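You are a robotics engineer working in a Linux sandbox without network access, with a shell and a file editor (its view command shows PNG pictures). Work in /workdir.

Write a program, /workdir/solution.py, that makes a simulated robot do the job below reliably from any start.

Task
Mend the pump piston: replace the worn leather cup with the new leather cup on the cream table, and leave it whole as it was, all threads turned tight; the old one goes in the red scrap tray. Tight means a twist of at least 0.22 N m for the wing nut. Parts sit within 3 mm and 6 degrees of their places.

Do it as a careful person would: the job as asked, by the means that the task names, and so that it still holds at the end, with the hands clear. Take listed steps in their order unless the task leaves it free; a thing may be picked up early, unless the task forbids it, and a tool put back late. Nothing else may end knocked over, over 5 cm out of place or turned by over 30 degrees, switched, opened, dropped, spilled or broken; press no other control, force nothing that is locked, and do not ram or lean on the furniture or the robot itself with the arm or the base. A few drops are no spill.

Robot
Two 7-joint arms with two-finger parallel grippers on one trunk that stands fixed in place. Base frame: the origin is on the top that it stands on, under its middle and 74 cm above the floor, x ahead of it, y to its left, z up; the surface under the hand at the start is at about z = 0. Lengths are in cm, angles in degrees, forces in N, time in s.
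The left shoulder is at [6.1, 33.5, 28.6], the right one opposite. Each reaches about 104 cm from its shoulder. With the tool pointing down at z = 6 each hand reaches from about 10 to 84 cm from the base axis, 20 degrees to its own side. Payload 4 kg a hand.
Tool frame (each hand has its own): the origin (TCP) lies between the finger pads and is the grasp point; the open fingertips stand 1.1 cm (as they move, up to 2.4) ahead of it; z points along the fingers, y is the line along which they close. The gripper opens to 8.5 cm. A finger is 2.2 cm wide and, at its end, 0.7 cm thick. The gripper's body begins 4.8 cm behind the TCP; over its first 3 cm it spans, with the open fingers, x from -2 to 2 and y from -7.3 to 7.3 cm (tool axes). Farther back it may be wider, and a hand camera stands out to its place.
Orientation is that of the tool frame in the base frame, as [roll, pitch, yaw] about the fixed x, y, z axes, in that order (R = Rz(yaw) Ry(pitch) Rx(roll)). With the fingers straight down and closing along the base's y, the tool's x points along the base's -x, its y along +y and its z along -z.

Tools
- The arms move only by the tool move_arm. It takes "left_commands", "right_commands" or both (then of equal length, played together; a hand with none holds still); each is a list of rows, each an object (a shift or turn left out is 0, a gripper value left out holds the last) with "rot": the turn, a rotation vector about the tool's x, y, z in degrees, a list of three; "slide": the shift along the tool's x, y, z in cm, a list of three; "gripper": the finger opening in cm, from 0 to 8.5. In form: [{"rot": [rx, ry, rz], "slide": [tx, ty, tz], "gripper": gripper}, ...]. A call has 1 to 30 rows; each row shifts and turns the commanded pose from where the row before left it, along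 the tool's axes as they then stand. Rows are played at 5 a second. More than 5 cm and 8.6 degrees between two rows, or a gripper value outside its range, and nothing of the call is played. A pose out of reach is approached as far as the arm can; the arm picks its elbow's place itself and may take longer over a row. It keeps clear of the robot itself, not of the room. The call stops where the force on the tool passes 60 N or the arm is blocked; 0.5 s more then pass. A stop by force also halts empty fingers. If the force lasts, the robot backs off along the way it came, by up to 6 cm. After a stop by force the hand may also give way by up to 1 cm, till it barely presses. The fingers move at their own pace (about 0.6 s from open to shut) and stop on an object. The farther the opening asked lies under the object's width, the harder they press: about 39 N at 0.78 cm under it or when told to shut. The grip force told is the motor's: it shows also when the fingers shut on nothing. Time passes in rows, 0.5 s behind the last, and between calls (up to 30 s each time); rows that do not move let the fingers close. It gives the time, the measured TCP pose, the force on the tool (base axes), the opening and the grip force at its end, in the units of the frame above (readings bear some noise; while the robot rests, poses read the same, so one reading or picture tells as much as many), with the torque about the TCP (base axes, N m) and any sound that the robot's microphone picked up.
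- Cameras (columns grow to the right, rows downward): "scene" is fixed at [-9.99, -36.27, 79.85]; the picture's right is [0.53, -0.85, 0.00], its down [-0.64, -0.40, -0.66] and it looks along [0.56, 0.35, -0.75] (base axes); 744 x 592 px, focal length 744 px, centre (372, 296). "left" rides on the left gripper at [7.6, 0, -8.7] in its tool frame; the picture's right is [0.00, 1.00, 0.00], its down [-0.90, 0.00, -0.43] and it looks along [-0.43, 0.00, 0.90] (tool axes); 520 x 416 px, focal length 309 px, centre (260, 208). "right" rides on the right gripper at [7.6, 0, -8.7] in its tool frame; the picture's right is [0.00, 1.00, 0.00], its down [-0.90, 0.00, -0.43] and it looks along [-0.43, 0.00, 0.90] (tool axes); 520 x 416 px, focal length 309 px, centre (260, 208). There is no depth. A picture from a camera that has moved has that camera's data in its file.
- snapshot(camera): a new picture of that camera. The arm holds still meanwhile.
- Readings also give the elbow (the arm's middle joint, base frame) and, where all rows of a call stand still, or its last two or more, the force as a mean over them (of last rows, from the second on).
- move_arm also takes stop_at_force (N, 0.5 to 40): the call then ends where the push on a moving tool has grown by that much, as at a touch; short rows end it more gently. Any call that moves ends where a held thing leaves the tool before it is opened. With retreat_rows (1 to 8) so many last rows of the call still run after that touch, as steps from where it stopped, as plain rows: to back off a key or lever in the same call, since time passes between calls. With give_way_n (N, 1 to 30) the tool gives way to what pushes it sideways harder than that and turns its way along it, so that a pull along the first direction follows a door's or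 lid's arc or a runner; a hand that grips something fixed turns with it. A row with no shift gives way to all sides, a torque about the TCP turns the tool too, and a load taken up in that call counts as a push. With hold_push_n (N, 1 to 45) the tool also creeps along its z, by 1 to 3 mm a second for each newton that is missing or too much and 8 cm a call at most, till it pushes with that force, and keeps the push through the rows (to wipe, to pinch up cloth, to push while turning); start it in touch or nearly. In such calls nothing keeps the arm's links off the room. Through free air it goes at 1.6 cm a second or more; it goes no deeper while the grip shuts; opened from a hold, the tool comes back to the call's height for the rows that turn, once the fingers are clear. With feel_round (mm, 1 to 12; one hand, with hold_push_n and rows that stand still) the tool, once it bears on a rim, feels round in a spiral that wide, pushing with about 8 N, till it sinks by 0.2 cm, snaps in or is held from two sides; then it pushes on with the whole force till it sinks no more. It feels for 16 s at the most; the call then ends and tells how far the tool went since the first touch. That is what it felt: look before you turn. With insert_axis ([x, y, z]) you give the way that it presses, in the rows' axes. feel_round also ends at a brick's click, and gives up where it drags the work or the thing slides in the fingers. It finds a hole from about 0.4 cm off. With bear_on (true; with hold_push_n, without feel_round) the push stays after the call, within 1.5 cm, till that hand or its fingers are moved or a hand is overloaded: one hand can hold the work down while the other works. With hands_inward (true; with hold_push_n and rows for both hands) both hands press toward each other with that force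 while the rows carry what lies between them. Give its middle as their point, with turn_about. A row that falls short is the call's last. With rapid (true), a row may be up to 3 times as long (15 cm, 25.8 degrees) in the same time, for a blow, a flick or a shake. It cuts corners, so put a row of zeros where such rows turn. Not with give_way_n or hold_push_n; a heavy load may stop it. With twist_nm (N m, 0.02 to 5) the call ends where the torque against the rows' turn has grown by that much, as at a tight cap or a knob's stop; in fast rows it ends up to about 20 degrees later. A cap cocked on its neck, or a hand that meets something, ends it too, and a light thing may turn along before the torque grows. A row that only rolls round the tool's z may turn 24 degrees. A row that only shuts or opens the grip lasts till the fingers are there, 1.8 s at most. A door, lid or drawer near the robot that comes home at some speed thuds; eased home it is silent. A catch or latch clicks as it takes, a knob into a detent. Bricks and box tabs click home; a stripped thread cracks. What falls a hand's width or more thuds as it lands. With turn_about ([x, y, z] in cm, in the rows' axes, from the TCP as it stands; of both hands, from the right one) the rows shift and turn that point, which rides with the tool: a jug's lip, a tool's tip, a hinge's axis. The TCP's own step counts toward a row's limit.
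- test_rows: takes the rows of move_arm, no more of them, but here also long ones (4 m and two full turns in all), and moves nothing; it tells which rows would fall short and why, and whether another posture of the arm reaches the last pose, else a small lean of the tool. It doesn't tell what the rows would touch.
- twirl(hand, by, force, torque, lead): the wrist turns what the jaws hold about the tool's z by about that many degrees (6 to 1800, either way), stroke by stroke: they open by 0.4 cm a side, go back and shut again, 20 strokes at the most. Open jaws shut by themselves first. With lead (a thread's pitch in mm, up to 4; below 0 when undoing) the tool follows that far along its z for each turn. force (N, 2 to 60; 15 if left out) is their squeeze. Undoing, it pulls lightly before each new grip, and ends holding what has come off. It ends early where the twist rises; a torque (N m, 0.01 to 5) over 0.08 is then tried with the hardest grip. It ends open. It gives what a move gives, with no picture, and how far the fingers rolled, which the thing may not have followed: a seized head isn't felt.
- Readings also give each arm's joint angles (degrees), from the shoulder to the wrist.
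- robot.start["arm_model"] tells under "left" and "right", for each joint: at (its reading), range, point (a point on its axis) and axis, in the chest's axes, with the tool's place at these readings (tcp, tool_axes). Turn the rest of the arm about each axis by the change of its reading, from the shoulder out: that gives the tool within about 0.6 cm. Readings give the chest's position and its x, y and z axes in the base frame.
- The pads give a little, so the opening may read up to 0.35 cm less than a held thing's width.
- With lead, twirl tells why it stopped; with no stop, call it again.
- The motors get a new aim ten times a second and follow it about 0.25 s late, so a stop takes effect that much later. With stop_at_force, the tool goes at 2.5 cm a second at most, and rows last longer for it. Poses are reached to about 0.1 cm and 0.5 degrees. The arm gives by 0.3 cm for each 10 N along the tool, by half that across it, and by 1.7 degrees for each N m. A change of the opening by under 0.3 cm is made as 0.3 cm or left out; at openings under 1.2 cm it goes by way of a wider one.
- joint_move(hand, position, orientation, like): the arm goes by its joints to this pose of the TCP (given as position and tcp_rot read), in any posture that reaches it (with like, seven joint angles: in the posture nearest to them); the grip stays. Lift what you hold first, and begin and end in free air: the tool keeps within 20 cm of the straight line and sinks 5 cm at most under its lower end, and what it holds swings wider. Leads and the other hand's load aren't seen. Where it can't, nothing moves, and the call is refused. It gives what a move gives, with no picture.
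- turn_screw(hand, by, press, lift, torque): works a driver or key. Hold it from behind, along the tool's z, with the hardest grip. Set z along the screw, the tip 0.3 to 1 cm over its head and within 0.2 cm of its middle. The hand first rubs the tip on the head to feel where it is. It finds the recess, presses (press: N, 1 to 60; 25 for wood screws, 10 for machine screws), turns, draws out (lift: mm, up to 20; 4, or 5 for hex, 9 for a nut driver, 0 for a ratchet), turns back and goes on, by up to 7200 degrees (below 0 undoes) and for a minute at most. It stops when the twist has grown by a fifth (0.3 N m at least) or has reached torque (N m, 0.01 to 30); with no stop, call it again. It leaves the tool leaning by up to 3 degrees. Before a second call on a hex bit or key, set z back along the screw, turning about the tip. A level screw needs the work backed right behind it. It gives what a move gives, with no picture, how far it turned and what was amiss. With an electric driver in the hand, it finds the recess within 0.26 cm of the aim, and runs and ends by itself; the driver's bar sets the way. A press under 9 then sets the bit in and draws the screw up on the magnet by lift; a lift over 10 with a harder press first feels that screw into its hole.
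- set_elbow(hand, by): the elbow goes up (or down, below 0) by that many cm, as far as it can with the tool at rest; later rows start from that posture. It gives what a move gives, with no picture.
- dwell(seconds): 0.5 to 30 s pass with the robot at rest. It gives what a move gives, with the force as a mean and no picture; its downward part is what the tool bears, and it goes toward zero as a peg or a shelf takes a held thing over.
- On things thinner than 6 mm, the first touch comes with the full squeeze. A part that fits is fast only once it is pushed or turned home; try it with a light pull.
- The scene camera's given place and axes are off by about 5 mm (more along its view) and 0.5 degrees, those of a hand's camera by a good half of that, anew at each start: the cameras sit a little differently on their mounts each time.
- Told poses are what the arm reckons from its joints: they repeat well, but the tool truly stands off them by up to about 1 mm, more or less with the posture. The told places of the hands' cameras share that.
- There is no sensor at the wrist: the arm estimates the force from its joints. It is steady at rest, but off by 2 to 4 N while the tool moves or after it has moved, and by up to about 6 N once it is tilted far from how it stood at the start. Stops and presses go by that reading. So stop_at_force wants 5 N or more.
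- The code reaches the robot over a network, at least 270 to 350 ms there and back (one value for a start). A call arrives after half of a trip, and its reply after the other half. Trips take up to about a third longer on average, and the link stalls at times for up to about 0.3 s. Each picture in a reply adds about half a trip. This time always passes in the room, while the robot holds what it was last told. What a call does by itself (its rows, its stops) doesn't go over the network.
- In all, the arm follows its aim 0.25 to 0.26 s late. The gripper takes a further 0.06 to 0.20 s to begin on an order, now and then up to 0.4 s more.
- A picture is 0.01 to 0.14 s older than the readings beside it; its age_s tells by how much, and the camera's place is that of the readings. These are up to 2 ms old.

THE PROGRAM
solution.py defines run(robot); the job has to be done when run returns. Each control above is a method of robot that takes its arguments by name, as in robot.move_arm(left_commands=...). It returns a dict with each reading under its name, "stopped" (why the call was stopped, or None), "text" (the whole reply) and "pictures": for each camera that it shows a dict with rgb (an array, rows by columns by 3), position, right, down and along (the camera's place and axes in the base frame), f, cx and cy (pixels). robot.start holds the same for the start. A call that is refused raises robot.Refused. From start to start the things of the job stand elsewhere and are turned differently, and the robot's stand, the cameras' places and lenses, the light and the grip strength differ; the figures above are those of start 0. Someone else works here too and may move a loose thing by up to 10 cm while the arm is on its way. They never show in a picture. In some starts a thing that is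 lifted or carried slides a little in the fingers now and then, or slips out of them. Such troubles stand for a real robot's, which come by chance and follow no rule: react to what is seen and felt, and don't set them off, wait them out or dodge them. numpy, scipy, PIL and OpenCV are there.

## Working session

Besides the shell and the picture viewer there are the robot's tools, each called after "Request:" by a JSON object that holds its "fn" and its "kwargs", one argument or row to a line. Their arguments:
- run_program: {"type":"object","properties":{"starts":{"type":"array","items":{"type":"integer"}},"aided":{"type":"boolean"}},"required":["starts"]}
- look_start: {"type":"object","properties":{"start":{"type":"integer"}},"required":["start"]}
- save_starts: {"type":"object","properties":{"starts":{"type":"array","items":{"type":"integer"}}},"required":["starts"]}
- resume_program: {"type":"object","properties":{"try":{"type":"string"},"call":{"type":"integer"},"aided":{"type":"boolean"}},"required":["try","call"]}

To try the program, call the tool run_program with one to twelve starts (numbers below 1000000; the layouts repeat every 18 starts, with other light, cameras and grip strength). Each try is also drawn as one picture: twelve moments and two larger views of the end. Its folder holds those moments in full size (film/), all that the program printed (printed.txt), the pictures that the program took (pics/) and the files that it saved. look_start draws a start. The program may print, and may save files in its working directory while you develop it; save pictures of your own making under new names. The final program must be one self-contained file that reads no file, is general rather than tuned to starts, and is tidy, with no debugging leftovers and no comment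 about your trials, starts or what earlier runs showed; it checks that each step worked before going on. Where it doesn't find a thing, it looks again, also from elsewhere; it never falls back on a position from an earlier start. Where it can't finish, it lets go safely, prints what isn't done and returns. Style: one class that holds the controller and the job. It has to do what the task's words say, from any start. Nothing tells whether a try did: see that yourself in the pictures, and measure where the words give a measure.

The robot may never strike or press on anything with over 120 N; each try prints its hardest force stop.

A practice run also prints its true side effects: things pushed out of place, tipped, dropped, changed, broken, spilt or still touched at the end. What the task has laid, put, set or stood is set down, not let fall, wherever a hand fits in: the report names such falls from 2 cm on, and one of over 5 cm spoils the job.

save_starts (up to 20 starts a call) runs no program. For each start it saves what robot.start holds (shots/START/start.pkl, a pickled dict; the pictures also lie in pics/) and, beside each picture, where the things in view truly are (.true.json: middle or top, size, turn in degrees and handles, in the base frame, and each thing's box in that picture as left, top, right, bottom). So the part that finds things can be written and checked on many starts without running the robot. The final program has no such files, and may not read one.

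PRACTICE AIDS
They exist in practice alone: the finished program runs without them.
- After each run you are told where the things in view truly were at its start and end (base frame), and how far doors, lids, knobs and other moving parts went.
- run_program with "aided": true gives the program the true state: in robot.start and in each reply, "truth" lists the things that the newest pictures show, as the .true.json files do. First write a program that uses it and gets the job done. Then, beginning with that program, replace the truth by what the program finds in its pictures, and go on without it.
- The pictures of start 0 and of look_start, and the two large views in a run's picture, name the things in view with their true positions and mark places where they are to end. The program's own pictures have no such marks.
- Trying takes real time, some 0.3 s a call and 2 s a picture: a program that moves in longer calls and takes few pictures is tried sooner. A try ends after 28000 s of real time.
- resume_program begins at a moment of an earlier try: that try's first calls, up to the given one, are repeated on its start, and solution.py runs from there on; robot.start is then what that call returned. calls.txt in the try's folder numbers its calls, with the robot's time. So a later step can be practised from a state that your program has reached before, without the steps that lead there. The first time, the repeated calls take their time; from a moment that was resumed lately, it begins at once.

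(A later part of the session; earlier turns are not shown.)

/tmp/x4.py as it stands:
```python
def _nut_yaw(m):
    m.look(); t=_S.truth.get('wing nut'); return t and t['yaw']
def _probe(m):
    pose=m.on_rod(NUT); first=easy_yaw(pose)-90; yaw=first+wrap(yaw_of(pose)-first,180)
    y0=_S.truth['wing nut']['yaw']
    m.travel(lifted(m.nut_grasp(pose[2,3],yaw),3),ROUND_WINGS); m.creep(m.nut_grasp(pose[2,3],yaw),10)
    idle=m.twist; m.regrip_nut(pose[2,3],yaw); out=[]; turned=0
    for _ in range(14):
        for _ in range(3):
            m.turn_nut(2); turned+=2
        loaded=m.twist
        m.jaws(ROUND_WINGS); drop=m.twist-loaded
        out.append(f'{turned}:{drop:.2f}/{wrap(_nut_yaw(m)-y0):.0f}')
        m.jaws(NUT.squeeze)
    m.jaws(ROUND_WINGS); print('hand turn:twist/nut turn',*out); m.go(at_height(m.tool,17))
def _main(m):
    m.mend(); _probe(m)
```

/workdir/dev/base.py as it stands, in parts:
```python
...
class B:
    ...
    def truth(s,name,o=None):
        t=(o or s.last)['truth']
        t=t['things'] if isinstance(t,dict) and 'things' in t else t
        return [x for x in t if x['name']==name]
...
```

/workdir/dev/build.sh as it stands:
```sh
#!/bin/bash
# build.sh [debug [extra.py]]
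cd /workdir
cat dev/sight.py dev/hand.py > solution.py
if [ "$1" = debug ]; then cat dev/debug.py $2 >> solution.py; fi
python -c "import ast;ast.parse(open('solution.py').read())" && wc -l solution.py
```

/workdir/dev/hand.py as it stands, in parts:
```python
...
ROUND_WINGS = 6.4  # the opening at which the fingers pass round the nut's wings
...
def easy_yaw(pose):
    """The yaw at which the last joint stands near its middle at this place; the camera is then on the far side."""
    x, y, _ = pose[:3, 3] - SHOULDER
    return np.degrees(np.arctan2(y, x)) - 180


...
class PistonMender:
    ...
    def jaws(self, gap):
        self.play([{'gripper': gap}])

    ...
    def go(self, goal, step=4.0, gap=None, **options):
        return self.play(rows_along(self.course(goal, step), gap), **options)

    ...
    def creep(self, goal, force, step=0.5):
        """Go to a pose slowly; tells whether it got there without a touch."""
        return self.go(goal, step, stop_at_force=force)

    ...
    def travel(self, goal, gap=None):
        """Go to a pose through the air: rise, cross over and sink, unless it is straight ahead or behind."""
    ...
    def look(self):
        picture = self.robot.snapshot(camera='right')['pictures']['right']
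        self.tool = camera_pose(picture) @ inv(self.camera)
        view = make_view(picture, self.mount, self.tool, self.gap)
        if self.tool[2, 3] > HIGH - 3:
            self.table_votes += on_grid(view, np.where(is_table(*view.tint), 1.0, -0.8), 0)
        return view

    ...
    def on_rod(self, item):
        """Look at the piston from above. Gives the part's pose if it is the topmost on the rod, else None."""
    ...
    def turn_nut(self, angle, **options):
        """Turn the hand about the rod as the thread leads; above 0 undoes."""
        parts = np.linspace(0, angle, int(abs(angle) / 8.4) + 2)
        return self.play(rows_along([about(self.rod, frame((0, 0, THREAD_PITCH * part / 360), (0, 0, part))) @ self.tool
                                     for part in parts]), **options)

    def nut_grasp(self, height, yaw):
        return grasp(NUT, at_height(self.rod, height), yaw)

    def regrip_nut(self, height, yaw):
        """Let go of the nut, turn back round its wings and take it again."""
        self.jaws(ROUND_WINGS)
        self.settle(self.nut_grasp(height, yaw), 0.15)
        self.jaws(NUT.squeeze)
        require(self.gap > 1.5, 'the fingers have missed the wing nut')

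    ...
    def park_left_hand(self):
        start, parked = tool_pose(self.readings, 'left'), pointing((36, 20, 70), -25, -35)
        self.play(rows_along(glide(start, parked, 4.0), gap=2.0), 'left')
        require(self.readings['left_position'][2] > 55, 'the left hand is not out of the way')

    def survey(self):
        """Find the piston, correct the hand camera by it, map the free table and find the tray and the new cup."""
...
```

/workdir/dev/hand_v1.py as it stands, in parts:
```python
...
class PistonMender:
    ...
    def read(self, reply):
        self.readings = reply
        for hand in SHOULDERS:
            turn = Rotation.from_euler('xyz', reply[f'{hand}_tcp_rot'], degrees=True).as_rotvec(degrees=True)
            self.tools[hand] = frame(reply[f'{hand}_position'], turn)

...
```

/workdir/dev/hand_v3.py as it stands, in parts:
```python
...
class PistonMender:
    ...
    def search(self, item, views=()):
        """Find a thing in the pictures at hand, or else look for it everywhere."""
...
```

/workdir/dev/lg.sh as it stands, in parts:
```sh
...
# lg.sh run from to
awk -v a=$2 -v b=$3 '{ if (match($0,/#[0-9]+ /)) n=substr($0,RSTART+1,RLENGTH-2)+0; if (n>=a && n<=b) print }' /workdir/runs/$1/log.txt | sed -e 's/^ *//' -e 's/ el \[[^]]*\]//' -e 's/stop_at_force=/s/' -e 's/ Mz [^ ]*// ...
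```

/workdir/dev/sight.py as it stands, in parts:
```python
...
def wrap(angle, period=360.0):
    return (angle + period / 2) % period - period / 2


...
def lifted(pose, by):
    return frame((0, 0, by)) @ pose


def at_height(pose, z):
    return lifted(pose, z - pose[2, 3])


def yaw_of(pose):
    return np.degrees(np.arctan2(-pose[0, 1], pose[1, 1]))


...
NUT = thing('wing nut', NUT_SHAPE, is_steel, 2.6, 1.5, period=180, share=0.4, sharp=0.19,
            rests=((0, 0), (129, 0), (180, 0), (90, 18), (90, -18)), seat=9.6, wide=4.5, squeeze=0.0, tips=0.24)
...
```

Request:
{"fn": "run_program", "kwargs": {
  "starts": [4007,6012,6014,6017,6022,6023,6024,6025,6029],
  "aided": true
}}

```text
start 4007: the program ran to its end; ended at 771 s after 361 calls; force stops 0; side effects: none; picture: runs/036_start4007/film.png
truly, at the start (base frame, cm): leather cup middle [30.8, -18.7, 5.0], turned -45.0 degrees; piston spacer middle [30.8, -18.7, 5.7], turned -45.0 degrees; leather cup middle [40.1, -12.5, 0.8], turned 165.0 degrees; brass follower middle [30.8, -18.7, 8.4], turned -45.0 degrees; wing nut middle [30.8, -18.7, 10.6], turned -45.0 degrees; worn leather cup middle [30.8, -18.7, 7.6], turned -45.0 degrees; pump scrap top [53.4, -34.3, 0.4], turned -45.0 degrees; leaflet middle [51.9, 10.9, 13.3], turned -55.0 degrees; red scrap tray middle [53.4, -34.3, 1.2], turned -45.0 degrees
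truly, at the end (base frame, cm): leather cup middle [30.8, -18.8, 5.0], turned -45.0 degrees; piston spacer middle [30.8, -18.8, 5.7], turned -45.0 degrees; leather cup middle [30.8, -18.7, 7.6], turned 166.0 degrees; brass follower middle [30.7, -18.7, 8.4], turned -44.0 degrees; wing nut middle [30.8, -18.7, 10.6], turned -81.0 degrees; worn leather cup middle [53.3, -34.2, 1.2], turned -59.0 degrees; pump scrap top [53.4, -34.3, 0.4], turned -45.0 degrees; red scrap tray middle [53.4, -34.3, 1.2], turned -45.0 degrees
The piston is mended and the worn cup lies in the tray.

start 6012: the program ran to its end; ended at 726 s after 307 calls; force stops 0; side effects: none; picture: runs/036_start6012/film.png
truly, at the start (base frame, cm): leather cup middle [35.0, -6.5, 5.0], turned 0.0 degrees; piston spacer middle [35.0, -6.5, 5.7], turned 0.0 degrees; leather cup middle [12.2, -1.9, 0.8], turned -97.0 degrees; brass follower middle [35.0, -6.5, 8.4], turned 0.0 degrees; wing nut middle [35.0, -6.5, 10.6], turned 0.0 degrees; worn leather cup middle [35.0, -6.5, 7.6], turned 0.0 degrees; pump scrap top [62.0, -1.5, 0.4], turned 0.0 degrees; leaflet middle [46.0, 28.8, 13.3], turned -10.0 degrees
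truly, at the end (base frame, cm): leather cup middle [35.0, -6.5, 5.0], turned -2.0 degrees; piston spacer middle [35.0, -6.5, 5.7], turned -2.0 degrees; leather cup middle [35.0, -6.5, 7.6], turned -85.0 degrees; brass follower middle [35.0, -6.5, 8.4], turned -3.0 degrees; wing nut middle [35.0, -6.5, 10.6], turned -56.0 degrees; worn leather cup middle [61.8, -1.2, 1.2], turned 13.0 degrees; pump scrap top [62.0, -1.5, 0.4], turned 0.0 degrees; red scrap tray middle [62.0, -1.5, 1.2], turned 0.0 degrees; leaflet middle [46.0, 28.8, 13.3], turned -10.0 degrees
The piston is mended and the worn cup lies in the tray.

start 6014: the program ran to its end; ended at 818 s after 347 calls; force stops 0; side effects: none; picture: runs/036_start6014/film.png
truly, at the start (base frame, cm): leather cup middle [40.0, -6.5, 5.0], turned 0.0 degrees; piston spacer middle [40.0, -6.5, 5.7], turned 0.0 degrees; leather cup middle [47.1, 1.5, 0.8], turned 131.0 degrees; brass follower middle [40.0, -6.5, 8.4], turned 0.0 degrees; wing nut middle [40.0, -6.5, 10.6], turned 0.0 degrees; worn leather cup middle [40.0, -6.5, 7.6], turned 0.0 degrees; pump scrap top [67.0, -1.5, 0.4], turned 0.0 degrees; leaflet middle [51.5, 21.4, 13.3], turned -10.0 degrees; red scrap tray middle [67.0, -1.5, 1.2], turned 0.0 degrees
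truly, at the end (base frame, cm): leather cup middle [40.0, -6.5, 5.0], turned -1.0 degrees; piston spacer middle [40.0, -6.5, 5.7], turned -1.0 degrees; leather cup middle [40.0, -6.5, 7.6], turned 121.0 degrees; brass follower middle [40.0, -6.6, 8.4], turned 24.0 degrees; wing nut middle [40.0, -6.5, 10.6], turned 132.0 degrees; worn leather cup middle [66.9, -1.2, 1.2], turned 28.0 degrees; pump scrap top [67.0, -1.5, 0.4], turned 0.0 degrees; red scrap tray middle [67.0, -1.5, 1.2], turned 0.0 degrees; leaflet middle [51.5, 21.4, 13.3], turned -10.0 degrees
Setback: the follower is not between the fingers.
The piston is mended and the worn cup lies in the tray.

start 6017: the program ran to its end; ended at 740 s after 321 calls; force stops 0; side effects: none; picture: runs/036_start6017/film.png
truly, at the start (base frame, cm): leather cup middle [28.5, 5.0, 5.0], turned -90.0 degrees; piston spacer middle [28.5, 5.0, 5.7], turned -90.0 degrees; leather cup middle [35.9, 17.5, 0.8], turned -65.0 degrees; brass follower middle [28.5, 5.0, 8.4], turned -90.0 degrees; wing nut middle [28.5, 5.0, 10.6], turned -90.0 degrees; worn leather cup middle [28.5, 5.0, 7.6], turned -90.0 degrees; pump scrap top [33.5, -22.0, 0.4], turned -90.0 degrees; red scrap tray middle [33.5, -22.0, 1.2], turned -90.0 degrees; leaflet middle [58.8, 15.1, 13.3], turned -78.0 degrees; pump barrel middle [65.9, -45.0, 10.8], turned -140.0 degrees
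truly, at the end (base frame, cm): leather cup middle [28.5, 5.0, 5.0], turned -90.0 degrees; piston spacer middle [28.5, 5.0, 5.7], turned -90.0 degrees; leather cup middle [28.5, 5.0, 7.6], turned -66.0 degrees; brass follower middle [28.5, 5.0, 8.4], turned -90.0 degrees; wing nut middle [28.5, 5.0, 10.6], turned -44.0 degrees; worn leather cup middle [33.6, -22.2, 1.2], turned -120.0 degrees; pump scrap top [33.5, -22.0, 0.4], turned -90.0 degrees; red scrap tray middle [33.5, -22.0, 1.2], turned -90.0 degrees
The piston is mended and the worn cup lies in the tray.

start 6022: the program ran to its end; ended at 994 s after 482 calls; force stops 0; side effects: none; picture: runs/036_start6022/film.png
truly, at the start (base frame, cm): leather cup middle [28.5, 5.0, 5.0], turned -90.0 degrees; piston spacer middle [28.5, 5.0, 5.7], turned -90.0 degrees; leather cup middle [24.9, 23.0, 0.8], turned -142.0 degrees; brass follower middle [28.5, 5.0, 8.4], turned -90.0 degrees; wing nut middle [28.5, 5.0, 10.6], turned -90.0 degrees; worn leather cup middle [28.5, 5.0, 7.6], turned -90.0 degrees; pump scrap top [33.5, -22.0, 0.4], turned -90.0 degrees; red scrap tray middle [33.5, -22.0, 1.2], turned -90.0 degrees; leaflet middle [58.8, 12.8, 13.3], turned -99.0 degrees
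truly, at the end (base frame, cm): leather cup middle [28.5, 5.0, 5.0], turned -90.0 degrees; piston spacer middle [28.5, 5.0, 5.7], turned -90.0 degrees; leather cup middle [28.5, 5.0, 7.6], turned -158.0 degrees; brass follower middle [28.5, 5.0, 8.4], turned -17.0 degrees; wing nut middle [28.5, 5.0, 10.6], turned 5.0 degrees; worn leather cup middle [33.9, -22.2, 1.2], turned -120.0 degrees; pump scrap top [33.5, -22.0, 0.4], turned -90.0 degrees; red scrap tray middle [33.5, -22.0, 1.2], turned -90.0 degrees
Setback: the follower is not between the fingers.
Setback: the wing nut is not between the fingers.
Setback: the wing nut is not between the fingers.
The piston is mended and the worn cup lies in the tray.

start 6023: the program ran to its end; ended at 818 s after 382 calls; force stops 0; side effects: none; picture: runs/036_start6023/film.png
truly, at the start (base frame, cm): leather cup middle [30.8, -18.7, 5.0], turned -45.0 degrees; piston spacer middle [30.8, -18.7, 5.7], turned -45.0 degrees; leather cup middle [40.1, -12.5, 0.8], turned 165.0 degrees; brass follower middle [30.8, -18.7, 8.4], turned -45.0 degrees; wing nut middle [30.8, -18.7, 10.6], turned -45.0 degrees; worn leather cup middle [30.8, -18.7, 7.6], turned -45.0 degrees; pump scrap top [53.4, -34.3, 0.4], turned -45.0 degrees; leaflet middle [51.9, 11.0, 13.3], turned -55.0 degrees
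truly, at the end (base frame, cm): leather cup middle [30.7, -18.7, 5.0], turned -45.0 degrees; piston spacer middle [30.7, -18.7, 5.7], turned -45.0 degrees; leather cup middle [30.7, -18.7, 7.6], turned 166.0 degrees; brass follower middle [30.8, -18.7, 8.4], turned -44.0 degrees; wing nut middle [30.8, -18.7, 10.6], turned -62.0 degrees; worn leather cup middle [53.2, -33.9, 1.2], turned -60.0 degrees; pump scrap top [53.4, -34.3, 0.4], turned -45.0 degrees; red scrap tray middle [53.4, -34.3, 1.2], turned -45.0 degrees
Setback: the wing nut has not caught the thread.
The piston is mended and the worn cup lies in the tray.

start 6024: the program ran to its end; ended at 869 s after 420 calls; force stops 0; side effects: none; picture: runs/036_start6024/film.png
truly, at the start (base frame, cm): leather cup middle [27.2, -22.3, 5.0], turned -45.0 degrees; piston spacer middle [27.2, -22.3, 5.7], turned -45.0 degrees; leather cup middle [12.8, 4.9, 0.8], turned -99.0 degrees; brass follower middle [27.2, -22.3, 8.4], turned -45.0 degrees; wing nut middle [27.2, -22.3, 10.6], turned -45.0 degrees; worn leather cup middle [27.2, -22.3, 7.6], turned -45.0 degrees; pump scrap top [49.9, -37.8, 0.4], turned -45.0 degrees; leaflet middle [51.6, -9.5, 13.3], turned -36.0 degrees; red scrap tray middle [49.9, -37.8, 1.2], turned -45.0 degrees
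truly, at the end (base frame, cm): leather cup middle [27.2, -22.2, 5.0], turned -45.0 degrees; piston spacer middle [27.2, -22.2, 5.7], turned -45.0 degrees; leather cup middle [27.3, -22.2, 7.6], turned -146.0 degrees; brass follower middle [27.2, -22.3, 8.4], turned -47.0 degrees; wing nut middle [27.2, -22.3, 10.6], turned 121.0 degrees; worn leather cup middle [49.8, -37.4, 1.2], turned -61.0 degrees; pump scrap top [49.9, -37.8, 0.4], turned -45.0 degrees; red scrap tray middle [49.9, -37.8, 1.2], turned -45.0 degrees; leaflet middle [51.6, -9.5, 13.3], turned -36.0 degrees
The piston is mended and the worn cup lies in the tray.

start 6025: the program ran to its end; ended at 834 s after 378 calls; force stops 0; side effects: none; picture: runs/036_start6025/film.png
truly, at the start (base frame, cm): leather cup middle [28.5, 5.0, 5.0], turned -90.0 degrees; piston spacer middle [28.5, 5.0, 5.7], turned -90.0 degrees; leather cup middle [32.2, 18.9, 0.8], turned -154.0 degrees; brass follower middle [28.5, 5.0, 8.4], turned -90.0 degrees; wing nut middle [28.5, 5.0, 10.6], turned -90.0 degrees; worn leather cup middle [28.5, 5.0, 7.6], turned -90.0 degrees; pump scrap top [33.5, -22.0, 0.4], turned -90.0 degrees; leaflet middle [56.2, 14.3, 13.3], turned -75.0 degrees; red scrap tray middle [33.5, -22.0, 1.2], turned -90.0 degrees
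truly, at the end (base frame, cm): leather cup middle [28.5, 5.0, 5.0], turned -88.0 degrees; piston spacer middle [28.5, 5.0, 5.7], turned -88.0 degrees; leather cup middle [28.5, 5.0, 7.6], turned -108.0 degrees; brass follower middle [28.5, 5.0, 8.4], turned -73.0 degrees; wing nut middle [28.5, 5.0, 10.6], turned -108.0 degrees; worn leather cup middle [33.8, -22.2, 1.2], turned -135.0 degrees; pump scrap top [33.5, -22.0, 0.4], turned -90.0 degrees; red scrap tray middle [33.5, -22.0, 1.2], turned -90.0 degrees
Setback: the worn cup is not between the fingers.
Setback: the follower is not between the fingers.
The piston is mended and the worn cup lies in the tray.

start 6029: the program ran to its end; ended at 1116 s after 584 calls; force stops 0; side effects: none; picture: runs/036_start6029/film.png
truly, at the start (base frame, cm): leather cup middle [30.8, -25.8, 5.0], turned -45.0 degrees; piston spacer middle [30.8, -25.8, 5.7], turned -45.0 degrees; leather cup middle [16.4, -14.8, 0.8], turned -32.0 degrees; brass follower middle [30.8, -25.8, 8.4], turned -45.0 degrees; wing nut middle [30.8, -25.8, 10.6], turned -45.0 degrees; worn leather cup middle [30.8, -25.8, 7.6], turned -45.0 degrees; pump scrap top [53.4, -41.4, 0.4], turned -45.0 degrees; leaflet middle [52.6, -0.2, 13.3], turned -57.0 degrees; red scrap tray middle [53.4, -41.4, 1.2], turned -45.0 degrees
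truly, at the end (base frame, cm): leather cup middle [30.8, -25.8, 5.0], turned -46.0 degrees; piston spacer middle [30.8, -25.8, 5.7], turned -46.0 degrees; leather cup middle [30.8, -25.8, 7.6], turned -47.0 degrees; brass follower middle [30.8, -25.8, 8.4], turned -85.0 degrees; wing nut middle [30.8, -25.8, 10.6], turned -89.0 degrees; worn leather cup middle [53.3, -41.0, 1.2], turned -47.0 degrees; pump scrap top [53.4, -41.4, 0.4], turned -45.0 degrees; red scrap tray middle [53.4, -41.4, 1.2], turned -45.0 degrees
Setback: the follower is not between the fingers.
Setback: the follower is not between the fingers.
Setback: the follower is not between the fingers.
The piston is mended and the worn cup lies in the tray.
```

```bash
cd /workdir && python - <<'E'
import re,glob,numpy as np
for d in sorted(glob.glob('runs/036_start*')):
    L=open(d+'/log.txt').read()
    rows=re.findall(r'#(\d+) (r\d+|set_elbow|joint_move) .*? j7 (\S+) J \[([^\]]*)\]',L)
    n=np.array([int(r[0]) for r in rows]); J=np.array([[int(x) for x in r[3].split(',')] for r in rows])
    w=(abs(J[:,0])>90)&(J[:,1]<-8)
    print(d[5:],'j1',J[:,0].min(),J[:,0].max(),'j2',J[:,1].min(),'j3',J[:,2].min(),J[:,2].max(),'j5',J[:,4].min(),J[:,4].max(),'j6',J[:,5].min(),J[:,5].max(),'wound at',n[w].tolist()[:8],len(n[w]),'joint_moves',[r[0] for r in rows if r[1]=='joint_move'],'OOR',L.count('out of reach'))
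E
grep -h -B7 -A6 joint_move runs/036_start4007/log.txt | grep '#' | sed -e 's/^ *//' -e 's/ F \[[^]]*\]//' -e 's/ Mz [^ ]*//' -e 's/hand=right.*//' | cut -c1-150
```

```text
036_start4007 j1 -15 146 j2 -36 j3 -50 143 j5 -28 46 j6 16 82 wound at [32, 33, 34, 35, 36, 37, 38, 39] 11 joint_moves ['44'] OOR 0
036_start6012 j1 -11 59 j2 -15 j3 -94 -13 j5 -18 52 j6 22 107 wound at [] 0 joint_moves [] OOR 0
036_start6014 j1 -20 58 j2 9 j3 -78 3 j5 -2 71 j6 19 110 wound at [] 0 joint_moves [] OOR 0
036_start6017 j1 19 88 j2 -13 j3 -61 42 j5 -28 30 j6 16 93 wound at [] 0 joint_moves [] OOR 0
036_start6022 j1 22 92 j2 -14 j3 -62 48 j5 -31 34 j6 15 118 wound at [] 0 joint_moves [] OOR 1
036_start6023 j1 -10 44 j2 -13 j3 -45 22 j5 -6 24 j6 16 81 wound at [] 0 joint_moves [] OOR 0
036_start6024 j1 -13 71 j2 -24 j3 -40 59 j5 -11 30 j6 8 90 wound at [] 0 joint_moves [] OOR 0
036_start6025 j1 21 93 j2 -14 j3 -52 52 j5 -34 30 j6 13 92 wound at [] 0 joint_moves [] OOR 0
036_start6029 j1 -28 47 j2 -26 j3 -50 38 j5 -18 55 j6 12 92 wound at [] 0 joint_moves [] OOR 0
#41 r3 89.6 [47.07, -33.73, 30.94] y180 l5 g 8.51 0.0 j7 -4.3 J [144, -12, 142, 96, 8, 70] el [14, -37, 70] 
#42 r2 90.8 [44.12, -33.46, 31.0] y-180 l0 g 8.51 0.1 j7 -5.0 J [144, -12, 140, 95, 8, 75] el [14, -37, 70] 
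#43 r2 92.0 [44.11, -33.49, 30.98] y-180 l0 g 8.51 0.0 j7 -4.4 J [144, -12, 140, 95, 8, 75] el [14, -37, 70] 
#44 joint_move 99.3 [44.14, -33.51, 30.95] y180 l0 g 8.51 0.0 j7 2.0 J [2, 11, 4, 94, -1, 75] el [14, -33, 70] 
#45 r1 100.3 [44.14, -33.5, 30.98] y180 l0 g 8.51 0.0 j7 2.0 J [2, 11, 4, 94, -1, 75] el [14, -33, 70] 
#46 r7 102.5 [40.02, -12.52, 30.96] y-148 l15 g 8.51 0.0 j7 0.1 J [20, 3, -12, 105, 1, 57] el [8, -33, 71] 
#47 snap right
```

```bash
cd /workdir && for r in 6029 6022; do echo "=== $r"; grep -n -B9 '!!' runs/036_start$r/log.txt | grep -v -e identify -e coloured -e find -e snap -e measure_grip | sed -e 's/^[0-9]*[-:] *//' -e 's/ F \[[^]]*\]//' -e 's/ Mz [^ ]*//' -e 's/ j7.* el \[[^]]*\]//' -e 's/stop_at_force=/s/' -e 's/,<0.00,0.00,0.00 y-0 t0.0>//' | cut -c1-160; done
cat > /tmp/x5.py <<'E'
exec(open('/dev/null').read()) if 0 else None
E
sed '/^def _main/,$d' /tmp/x4.py > /tmp/x5.py; cat >> /tmp/x5.py <<'E'
def _main(m):
    m.park_left_hand(); m.survey(); _probe(m)
E
dev/build.sh debug /tmp/x5.py
```

```text
=== 6029
T brass follower [30.7, -25.7, 13.4] y -45.0 t 0
T worn leather cup [30.7, -25.8, 7.6] y -45.0 t 0
= fit (<30.64,-25.71,12.29 y-0 t0.0>,0.63) in tool <0.21,0.01,3.72 y-163 t179.0>
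> lay [28.0, -9.0, 0.0]
= choose way<27.89,-9.10,3.73 y-133 t179.0> g4.0 w0.0 s0
#239 r6 466.0 [27.94, -9.05, 16.56] y-133 l1 g 0.0 21.1 ['heard: thud', 'stopped in row 6 (right hand): the held thing left the tool; the commanded pose is now 
#240 r3 467.5 [27.94, -9.06, 16.55] y-133 l1 g 0.0 21.2 
!! the follower is not between the fingers
-
= fit (<26.95,-8.07,2.49 y-0 t1.1>,0.62) in tool <0.17,0.02,3.77 y-135 t178.7>
> slide_on
> aim_at_rod 0
#382 r4 714.8 [27.01, -8.1, 16.52] y-135 l0 g 2.31 28.9 
#383 r3 716.7 [28.43, -15.21, 16.32] y-146 l1 g 2.31 28.8 
#384 r3 718.2 [29.89, -22.36, 16.2] y-157 l1 g 0.0 23.5 ['stopped in row 3 (right hand): the held thing left the tool; the commanded pose is now the measured on
#385 r3 719.8 [29.89, -22.36, 16.19] y-157 l1 g 0.0 23.6 
!! the follower is not between the fingers
-
= fit (<21.51,-8.56,2.53 y-0 t0.0>,0.67) in tool <0.15,-0.00,3.77 y-120 t179.2>
> slide_on
> aim_at_rod 0
#421 r4 772.2 [21.64, -8.58, 16.48] y-120 l0 g 2.35 28.5 
#422 r3 773.7 [24.58, -14.32, 16.33] y-135 l0 g 2.35 28.4 
#423 r3 775.3 [27.53, -20.1, 16.16] y-148 l1 g 0.0 20.8 ['heard: thud', 'stopped in row 3 (right hand): the held thing left the tool; the commanded pose is now 
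#424 r3 776.9 [27.53, -20.12, 16.15] y-148 l1 g 0.0 21.0 
!! the follower is not between the fingers
=== 6022
T brass follower [28.5, 5.0, 13.5] y -90.0 t 0
= fit (<28.38,4.95,12.19 y-0 t2.1>,0.66) in tool <0.06,-0.04,3.86 y-120 t178.1>
> lay [36.0, 19.0, 0.0]
= choose way<36.08,19.04,3.86 y-120 t178.1> g4.0 w0.0 s0
#141 r6 329.8 [36.03, 19.14, 16.5] y-120 l2 g 0.0 25.1 ['heard: thud', 'stopped in row 6 (right hand): the held thing left the tool; the commanded pose is now t
#142 r3 331.2 [36.02, 19.13, 16.48] y-120 l2 g 0.0 25.1 
!! the follower is not between the fingers
-
T wing nut [40.1, -5.0, 3.6] y 31.0 t 0
= fit (<39.86,-5.08,2.36 y31 t2.7>,0.53) in tool <-0.23,-0.05,2.80 y-180 t177.4>
> screw_on
> aim_at_rod 90
#327 r4 650.5 [40.21, -4.87, 16.55] y-149 l0 g 0.0 18.4 ['stopped in row 4 (right hand): the held thing left the tool; the commanded pose is now the measured on
#328 r3 651.9 [40.22, -4.87, 16.54] y-149 l0 g 0.0 18.3 
!! the wing nut is not between the fingers
-
T wing nut [20.1, 19.2, 3.5] y 40.0 t 0
= fit (<19.91,19.03,2.34 y40 t1.1>,0.50) in tool <-0.14,-0.04,2.79 y180 t179.0>
> screw_on
> aim_at_rod 90
#376 r4 739.0 [20.19, 19.15, 16.6] y-140 l0 g 0.0 24.4 ['heard: thud', 'stopped in row 4 (right hand): the held thing left the tool; the commanded pose is now t
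#377 r3 740.4 [20.19, 19.16, 16.58] y-140 l0 g 0.0 24.6 
!! the wing nut is not between the fingers
1310 solution.py
```

Request:
{"fn": "run_program", "kwargs": {
  "starts": [4001,4003,4007,4011],
  "aided": true
}}

```text
start 4001: the program ran to its end; ended at 207 s after 132 calls; force stops 0; side effects: none; picture: runs/037_start4001/film.png
truly, at the start (base frame, cm): leather cup middle [28.5, 5.0, 5.0], turned -90.0 degrees; piston spacer middle [28.5, 5.0, 5.7], turned -90.0 degrees; leather cup middle [35.9, 17.5, 0.8], turned -65.0 degrees; brass follower middle [28.5, 5.0, 8.4], turned -90.0 degrees; wing nut middle [28.5, 5.0, 10.6], turned -90.0 degrees; worn leather cup middle [28.5, 5.0, 7.6], turned -90.0 degrees; pump scrap top [33.5, -22.0, 0.4], turned -90.0 degrees; leaflet middle [58.8, 15.1, 13.3], turned -78.0 degrees; red scrap tray middle [33.5, -22.0, 1.2], turned -90.0 degrees
truly, at the end (base frame, cm): leather cup middle [28.5, 5.0, 5.0], turned -90.0 degrees; piston spacer middle [28.5, 5.0, 5.7], turned -90.0 degrees; leather cup middle [35.9, 17.5, 0.8], turned -65.0 degrees; brass follower middle [28.5, 5.0, 8.4], turned -90.0 degrees; wing nut middle [28.5, 5.0, 10.7], turned -7.0 degrees; worn leather cup middle [28.5, 5.0, 7.6], turned -90.0 degrees; pump scrap top [33.5, -22.0, 0.4], turned -90.0 degrees; red scrap tray middle [33.5, -22.0, 1.2], turned -90.0 degrees; leaflet middle [58.8, 15.1, 13.3], turned -78.0 degrees
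hand turn:twist/nut turn 6:0.09/6 12:0.03/12 18:0.01/18 24:0.09/24 30:0.10/30 36:-0.03/36 42:0.03/42 48:-0.03/48 54:0.02/53 60:-0.05/59 66:0.04/65 72:0.01/71 78:0.07/77 84:0.04/83

start 4003: the program ran to its end; ended at 198 s after 127 calls; force stops 0; side effects: none; picture: runs/037_start4003/film.png
truly, at the start (base frame, cm): leather cup middle [40.0, -6.5, 5.0], turned 0.0 degrees; piston spacer middle [40.0, -6.5, 5.7], turned 0.0 degrees; leather cup middle [37.7, 6.5, 0.8], turned 162.0 degrees; brass follower middle [40.0, -6.5, 8.4], turned 0.0 degrees; wing nut middle [40.0, -6.5, 10.6], turned 0.0 degrees; worn leather cup middle [40.0, -6.5, 7.6], turned 0.0 degrees; pump scrap top [67.0, -1.5, 0.4], turned 0.0 degrees; leaflet middle [40.4, 25.4, 13.3], turned -8.0 degrees; red scrap tray middle [67.0, -1.5, 1.2], turned 0.0 degrees
truly, at the end (base frame, cm): leather cup middle [40.0, -6.5, 5.0], turned 0.0 degrees; piston spacer middle [40.0, -6.5, 5.7], turned 0.0 degrees; leather cup middle [37.7, 6.5, 0.8], turned 162.0 degrees; brass follower middle [40.0, -6.5, 8.4], turned 0.0 degrees; wing nut middle [40.0, -6.5, 10.7], turned 82.0 degrees; worn leather cup middle [40.0, -6.5, 7.6], turned 0.0 degrees; pump scrap top [67.0, -1.5, 0.4], turned 0.0 degrees; red scrap tray middle [67.0, -1.5, 1.2], turned 0.0 degrees; leaflet middle [40.4, 25.4, 13.3], turned -8.0 degrees
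hand turn:twist/nut turn 6:-0.03/6 12:0.34/12 18:0.12/17 24:-0.08/23 30:0.04/29 36:0.28/35 42:0.07/41 48:0.08/47 54:0.01/53 60:-0.02/59 66:0.16/64 72:-0.03/70 78:0.03/76 84:-0.06/82

start 4007: the program ran to its end; ended at 217 s after 141 calls; force stops 0; side effects: none; picture: runs/037_start4007/film.png
truly, at the start (base frame, cm): leather cup middle [30.8, -18.7, 5.0], turned -45.0 degrees; piston spacer middle [30.8, -18.7, 5.7], turned -45.0 degrees; leather cup middle [40.1, -12.5, 0.8], turned 165.0 degrees; brass follower middle [30.8, -18.7, 8.4], turned -45.0 degrees; wing nut middle [30.8, -18.7, 10.6], turned -45.0 degrees; worn leather cup middle [30.8, -18.7, 7.6], turned -45.0 degrees; pump scrap top [53.4, -34.3, 0.4], turned -45.0 degrees; leaflet middle [51.9, 10.9, 13.3], turned -55.0 degrees; red scrap tray middle [53.4, -34.3, 1.2], turned -45.0 degrees
truly, at the end (base frame, cm): leather cup middle [30.8, -18.7, 5.0], turned -45.0 degrees; piston spacer middle [30.8, -18.7, 5.7], turned -45.0 degrees; leather cup middle [40.1, -12.5, 0.8], turned 165.0 degrees; brass follower middle [30.8, -18.7, 8.4], turned -45.0 degrees; wing nut middle [30.8, -18.7, 10.7], turned 39.0 degrees; worn leather cup middle [30.8, -18.7, 7.6], turned -45.0 degrees; pump scrap top [53.4, -34.3, 0.4], turned -45.0 degrees; red scrap tray middle [53.4, -34.3, 1.2], turned -45.0 degrees; leaflet middle [51.9, 10.9, 13.3], turned -55.0 degrees
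hand turn:twist/nut turn 6:0.03/6 12:0.07/12 18:-0.03/18 24:0.04/24 30:0.00/30 36:0.11/36 42:0.09/42 48:0.05/48 54:0.08/54 60:-0.01/60 66:0.02/66 72:0.03/72 78:0.02/78 84:0.03/84

start 4011: the program ran to its end; ended at 208 s after 127 calls; force stops 0; side effects: none; picture: runs/037_start4011/film.png
truly, at the start (base frame, cm): leather cup middle [45.0, -1.5, 5.0], turned 0.0 degrees; piston spacer middle [45.0, -1.5, 5.7], turned 0.0 degrees; leather cup middle [31.1, -5.0, 0.8], turned 59.0 degrees; brass follower middle [45.0, -1.5, 8.4], turned 0.0 degrees; wing nut middle [45.0, -1.5, 10.6], turned 0.0 degrees; worn leather cup middle [45.0, -1.5, 7.6], turned 0.0 degrees; pump scrap top [72.0, 3.5, 0.4], turned 0.0 degrees; leaflet middle [56.0, 28.8, 13.3], turned 1.0 degrees
truly, at the end (base frame, cm): leather cup middle [45.0, -1.5, 5.0], turned 0.0 degrees; piston spacer middle [45.0, -1.5, 5.7], turned 0.0 degrees; leather cup middle [31.1, -5.0, 0.8], turned 59.0 degrees; brass follower middle [45.0, -1.5, 8.4], turned 0.0 degrees; wing nut middle [45.0, -1.5, 10.7], turned 84.0 degrees; worn leather cup middle [45.0, -1.5, 7.6], turned 0.0 degrees; pump scrap top [72.0, 3.5, 0.4], turned 0.0 degrees; red scrap tray middle [72.0, 3.5, 1.2], turned 0.0 degrees; leaflet middle [56.0, 28.8, 13.3], turned 1.0 degrees
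hand turn:twist/nut turn 6:0.02/6 12:0.03/12 18:0.03/18 24:0.04/24 30:0.02/30 36:0.02/36 42:0.05/42 48:-0.02/48 54:0.08/54 60:0.05/60 66:0.01/66 72:0.12/71 78:0.03/77 84:-0.01/83
```

```bash
cd /workdir && cat > /tmp/x6.py <<'E'
def _nut_yaw(m):
    m.look(); t=_S.truth.get('wing nut'); return t and t['yaw']
def _main(m):
    m.park_left_hand(); m.survey()
    pose=m.on_rod(NUT); first=easy_yaw(pose)-30; yaw=first+wrap(yaw_of(pose)-first,180)
    y0=_S.truth['wing nut']['yaw']
    m.travel(lifted(m.nut_grasp(pose[2,3],yaw),3),ROUND_WINGS); m.creep(m.nut_grasp(pose[2,3],yaw),10)
    m.regrip_nut(pose[2,3],yaw); out=[]; turned=0
    for _ in range(26):
        for _ in range(2):
            m.turn_nut(-2); turned+=2
            if 'heard' in m.readings['text']: out.append([l for l in m.readings['text'].split('\n') if 'heard' in l][0])
        loaded=m.twist
        m.jaws(ROUND_WINGS); drop=loaded-m.twist
        out.append(f'{turned}:{drop:.2f}/{-wrap(_nut_yaw(m)-y0):.0f}')
        if drop>1.8: break
        m.jaws(NUT.squeeze)
    m.jaws(ROUND_WINGS); print('hand turn:twist/nut turn',*out); m.go(at_height(m.tool,17))
E
dev/build.sh debug /tmp/x6.py; python - <<'E'
import re,glob
v=[]
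for f in sorted(glob.glob('/workdir/runs/0[23]*_start*/log.txt')):
    L=open(f).read().split('\n')
    for i,l in enumerate(L):
        if 'pull_tight -> True' in l:
            m=[re.search(r'Mz (\S+)',x) for x in L[i-2:i]]
            if all(m): v.append(round(float(m[0][1])-float(m[1][1]),2))
print(len(v),sorted(v))
E
```

```text
1311 solution.py
70 [0.43, 0.46, 0.48, 0.48, 0.48, 0.5, 0.5, 0.52, 0.54, 0.56, 0.57, 0.57, 0.58, 0.59, 0.6, 0.63, 0.63, 0.63, 0.64, 0.64, 0.66, 0.66, 0.66, 0.67, 0.67, 0.68, 0.69, 0.7, 0.7, 0.7, 0.7, 0.71, 0.72, 0.73, 0.74, 0.74, 0.75, 0.76, 0.76, 0.76, 0.76, 0.77, 0.77, 0.77, 0.78, 0.78, 0.78, 0.8, 0.82, 0.82, 0.83, 0.84, 0.84, 0.85, 0.86, 0.87, 0.87, 0.88, 0.89, 0.9, 0.91, 0.93, 0.96, 0.99, 1.0, 1.01, 1.11, 1.13, 1.22, 1.27]
```

Request:
{"fn": "run_program", "kwargs": {
  "starts": [4003,4007,4011],
  "aided": true
}}

```text
start 4003: the program ran to its end; ended at 226 s after 152 calls; force stops 0; side effects: none; picture: runs/038_start4003/film.png
truly, at the start (base frame, cm): leather cup middle [40.0, -6.5, 5.0], turned 0.0 degrees; piston spacer middle [40.0, -6.5, 5.7], turned 0.0 degrees; leather cup middle [37.7, 6.5, 0.8], turned 162.0 degrees; brass follower middle [40.0, -6.5, 8.4], turned 0.0 degrees; wing nut middle [40.0, -6.5, 10.6], turned 0.0 degrees; worn leather cup middle [40.0, -6.5, 7.6], turned 0.0 degrees; pump scrap top [67.0, -1.5, 0.4], turned 0.0 degrees; leaflet middle [40.4, 25.4, 13.3], turned -8.0 degrees; red scrap tray middle [67.0, -1.5, 1.2], turned 0.0 degrees
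truly, at the end (base frame, cm): leather cup middle [40.0, -6.5, 5.0], turned 0.0 degrees; piston spacer middle [40.0, -6.5, 5.7], turned 0.0 degrees; leather cup middle [37.7, 6.5, 0.8], turned 162.0 degrees; brass follower middle [40.0, -6.5, 8.4], turned 0.0 degrees; wing nut middle [40.0, -6.5, 10.6], turned -49.0 degrees; worn leather cup middle [40.0, -6.5, 7.6], turned 0.0 degrees; pump scrap top [67.0, -1.5, 0.4], turned 0.0 degrees; red scrap tray middle [67.0, -1.5, 1.2], turned 0.0 degrees; leaflet middle [40.4, 25.4, 13.3], turned -8.0 degrees
hand turn:twist/nut turn 4:0.12/4 8:0.19/8 12:0.16/12 16:0.09/14 20:0.10/14 24:-0.05/14 28:0.00/14 32:-0.19/13 36:0.33/13 40:0.18/16 44:0.34/19 48:0.44/21 52:0.36/22 56:0.42/23 60:0.50/25 64:0.91/29 68:0.92/31 72:0.92/36 76:0.85/38 80:1.01/41 84:0.96/47 88:1.85/49

start 4007: the program ran to its end; ended at 258 s after 176 calls; force stops 0; side effects: none; picture: runs/038_start4007/film.png
truly, at the start (base frame, cm): leather cup middle [30.8, -18.7, 5.0], turned -45.0 degrees; piston spacer middle [30.8, -18.7, 5.7], turned -45.0 degrees; leather cup middle [40.1, -12.5, 0.8], turned 165.0 degrees; brass follower middle [30.8, -18.7, 8.4], turned -45.0 degrees; wing nut middle [30.8, -18.7, 10.6], turned -45.0 degrees; worn leather cup middle [30.8, -18.7, 7.6], turned -45.0 degrees; pump scrap top [53.4, -34.3, 0.4], turned -45.0 degrees; leaflet middle [51.9, 10.9, 13.3], turned -55.0 degrees; red scrap tray middle [53.4, -34.3, 1.2], turned -45.0 degrees
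truly, at the end (base frame, cm): leather cup middle [30.8, -18.7, 5.0], turned -45.0 degrees; piston spacer middle [30.8, -18.7, 5.7], turned -45.0 degrees; leather cup middle [40.1, -12.5, 0.8], turned 165.0 degrees; brass follower middle [30.8, -18.7, 8.4], turned -46.0 degrees; wing nut middle [30.8, -18.7, 10.6], turned -93.0 degrees; worn leather cup middle [30.8, -18.7, 7.6], turned -45.0 degrees; pump scrap top [53.4, -34.3, 0.4], turned -45.0 degrees; red scrap tray middle [53.4, -34.3, 1.2], turned -45.0 degrees; leaflet middle [51.9, 10.9, 13.3], turned -55.0 degrees
hand turn:twist/nut turn 4:0.08/4 8:0.12/7 12:0.16/11 16:0.14/12 20:0.03/12 24:0.06/12 28:-0.07/12 32:0.02/12 36:0.19/12 40:0.34/15 44:0.31/15 48:0.37/17 52:0.39/19 56:0.42/22 60:0.66/24 64:0.75/27 68:1.10/30 72:0.93/33 76:1.16/36 80:1.41/39 84:1.55/41 88:1.50/43 92:1.73/46 96:1.86/48

start 4011: the program ran to its end; ended at 247 s after 157 calls; force stops 0; side effects: none; picture: runs/038_start4011/film.png
truly, at the start (base frame, cm): leather cup middle [45.0, -1.5, 5.0], turned 0.0 degrees; piston spacer middle [45.0, -1.5, 5.7], turned 0.0 degrees; leather cup middle [31.1, -5.0, 0.8], turned 59.0 degrees; brass follower middle [45.0, -1.5, 8.4], turned 0.0 degrees; wing nut middle [45.0, -1.5, 10.6], turned 0.0 degrees; worn leather cup middle [45.0, -1.5, 7.6], turned 0.0 degrees; pump scrap top [72.0, 3.5, 0.4], turned 0.0 degrees; leaflet middle [56.0, 28.8, 13.3], turned 1.0 degrees
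truly, at the end (base frame, cm): leather cup middle [45.0, -1.5, 5.0], turned 0.0 degrees; piston spacer middle [45.0, -1.5, 5.7], turned 0.0 degrees; leather cup middle [31.1, -5.0, 0.8], turned 59.0 degrees; brass follower middle [45.0, -1.5, 8.4], turned 0.0 degrees; wing nut middle [45.0, -1.5, 10.6], turned -52.0 degrees; worn leather cup middle [45.0, -1.5, 7.6], turned 0.0 degrees; pump scrap top [72.0, 3.5, 0.4], turned 0.0 degrees; red scrap tray middle [72.0, 3.5, 1.2], turned 0.0 degrees; leaflet middle [56.0, 28.8, 13.3], turned 1.0 degrees
hand turn:twist/nut turn 4:0.02/4 8:-0.01/8 12:0.20/11 16:0.08/13 20:0.00/13 24:-0.01/13 28:-0.09/13 32:-0.07/11 36:0.10/13 40:0.20/16 44:0.28/18 48:0.40/22 52:0.39/24 56:0.49/26 60:0.41/27 64:0.72/28 68:0.76/32 72:0.97/35 76:0.95/39 80:1.07/42 84:1.59/45 88:1.40/49 92:1.85/52
```

```bash
cd /workdir && dev/build.sh && cp solution.py dev/final_039.py && awk 'length>120' solution.py | wc -l && (python -m pyflakes solution.py 2>&1 | head -5); grep -n -i -E "truth|debug|pickle|open\(|_log|trial" solution.py; diff dev/final_033.py solution.py; ls runs | grep -c -E "start50(0[1-9]|1[0-9])$"
```

```text
1226 solution.py
0
python3.13: No module named pyflakes
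456a457
> EASY_POSTURE = [0, 10, 0, 90, 0, 90, 0]  # joint angles
682,687c683,684
<     def travel(self, goal, gap=None):
<         """Go to a pose through the air: rise, cross over and sink gently, unless it is straight ahead or behind."""
<         height, offset, legs = max(self.tool[2, 3], goal[2, 3], CLEAR), inv(goal) @ self.tool, [(goal, gap)]
<         if norm(offset[:2, 3]) > 2.5 or norm(turn_of(offset)) > 22:
<             legs[:0] = [*product(self.stopovers(self.tool, height), [None]),
<                         *product(self.stopovers(goal, height)[::-1], [gap])]
---
>     def follow(self, legs):
>         """Go through (pose, opening) legs, the low ones gently."""
693c690
<                 self.tried.append(goal)
---
>                 self.tried.append(legs[-1][0])
695a693,713
> 
>     def unwind(self):
>         """An elbow that has passed over the shoulder may leave its joints half a turn off, which cuts the reach."""
>         swivel, pitch = self.readings['right_joint angles'][:2]
>         if abs(swivel) > 90 and pitch < -8:
>             ahead = above(frame(SHOULDER + (38, 0, 0)), HIGH)
>             self.follow(list(product([*self.stopovers(self.tool, HIGH), ahead], [None])))
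>             with suppress(self.robot.Refused):
>                 self.robot.joint_move(hand='right', position=self.readings['right_position'],
>                                       orientation=self.readings['right_tcp_rot'], like=EASY_POSTURE)
>             self.play([{}])
> 
>     def travel(self, goal, gap=None):
>         """Go to a pose through the air: rise, cross over and sink, unless it is straight ahead or behind."""
>         offset, legs = inv(goal) @ self.tool, [(goal, gap)]
>         if norm(offset[:2, 3]) > 2.5 or norm(turn_of(offset)) > 22:
>             self.unwind()
>             height = max(self.tool[2, 3], goal[2, 3], CLEAR)
>             legs[:0] = [*product(self.stopovers(self.tool, height), [None]),
>                         *product(self.stopovers(goal, height)[::-1], [gap])]
>         self.follow(legs)
0
```

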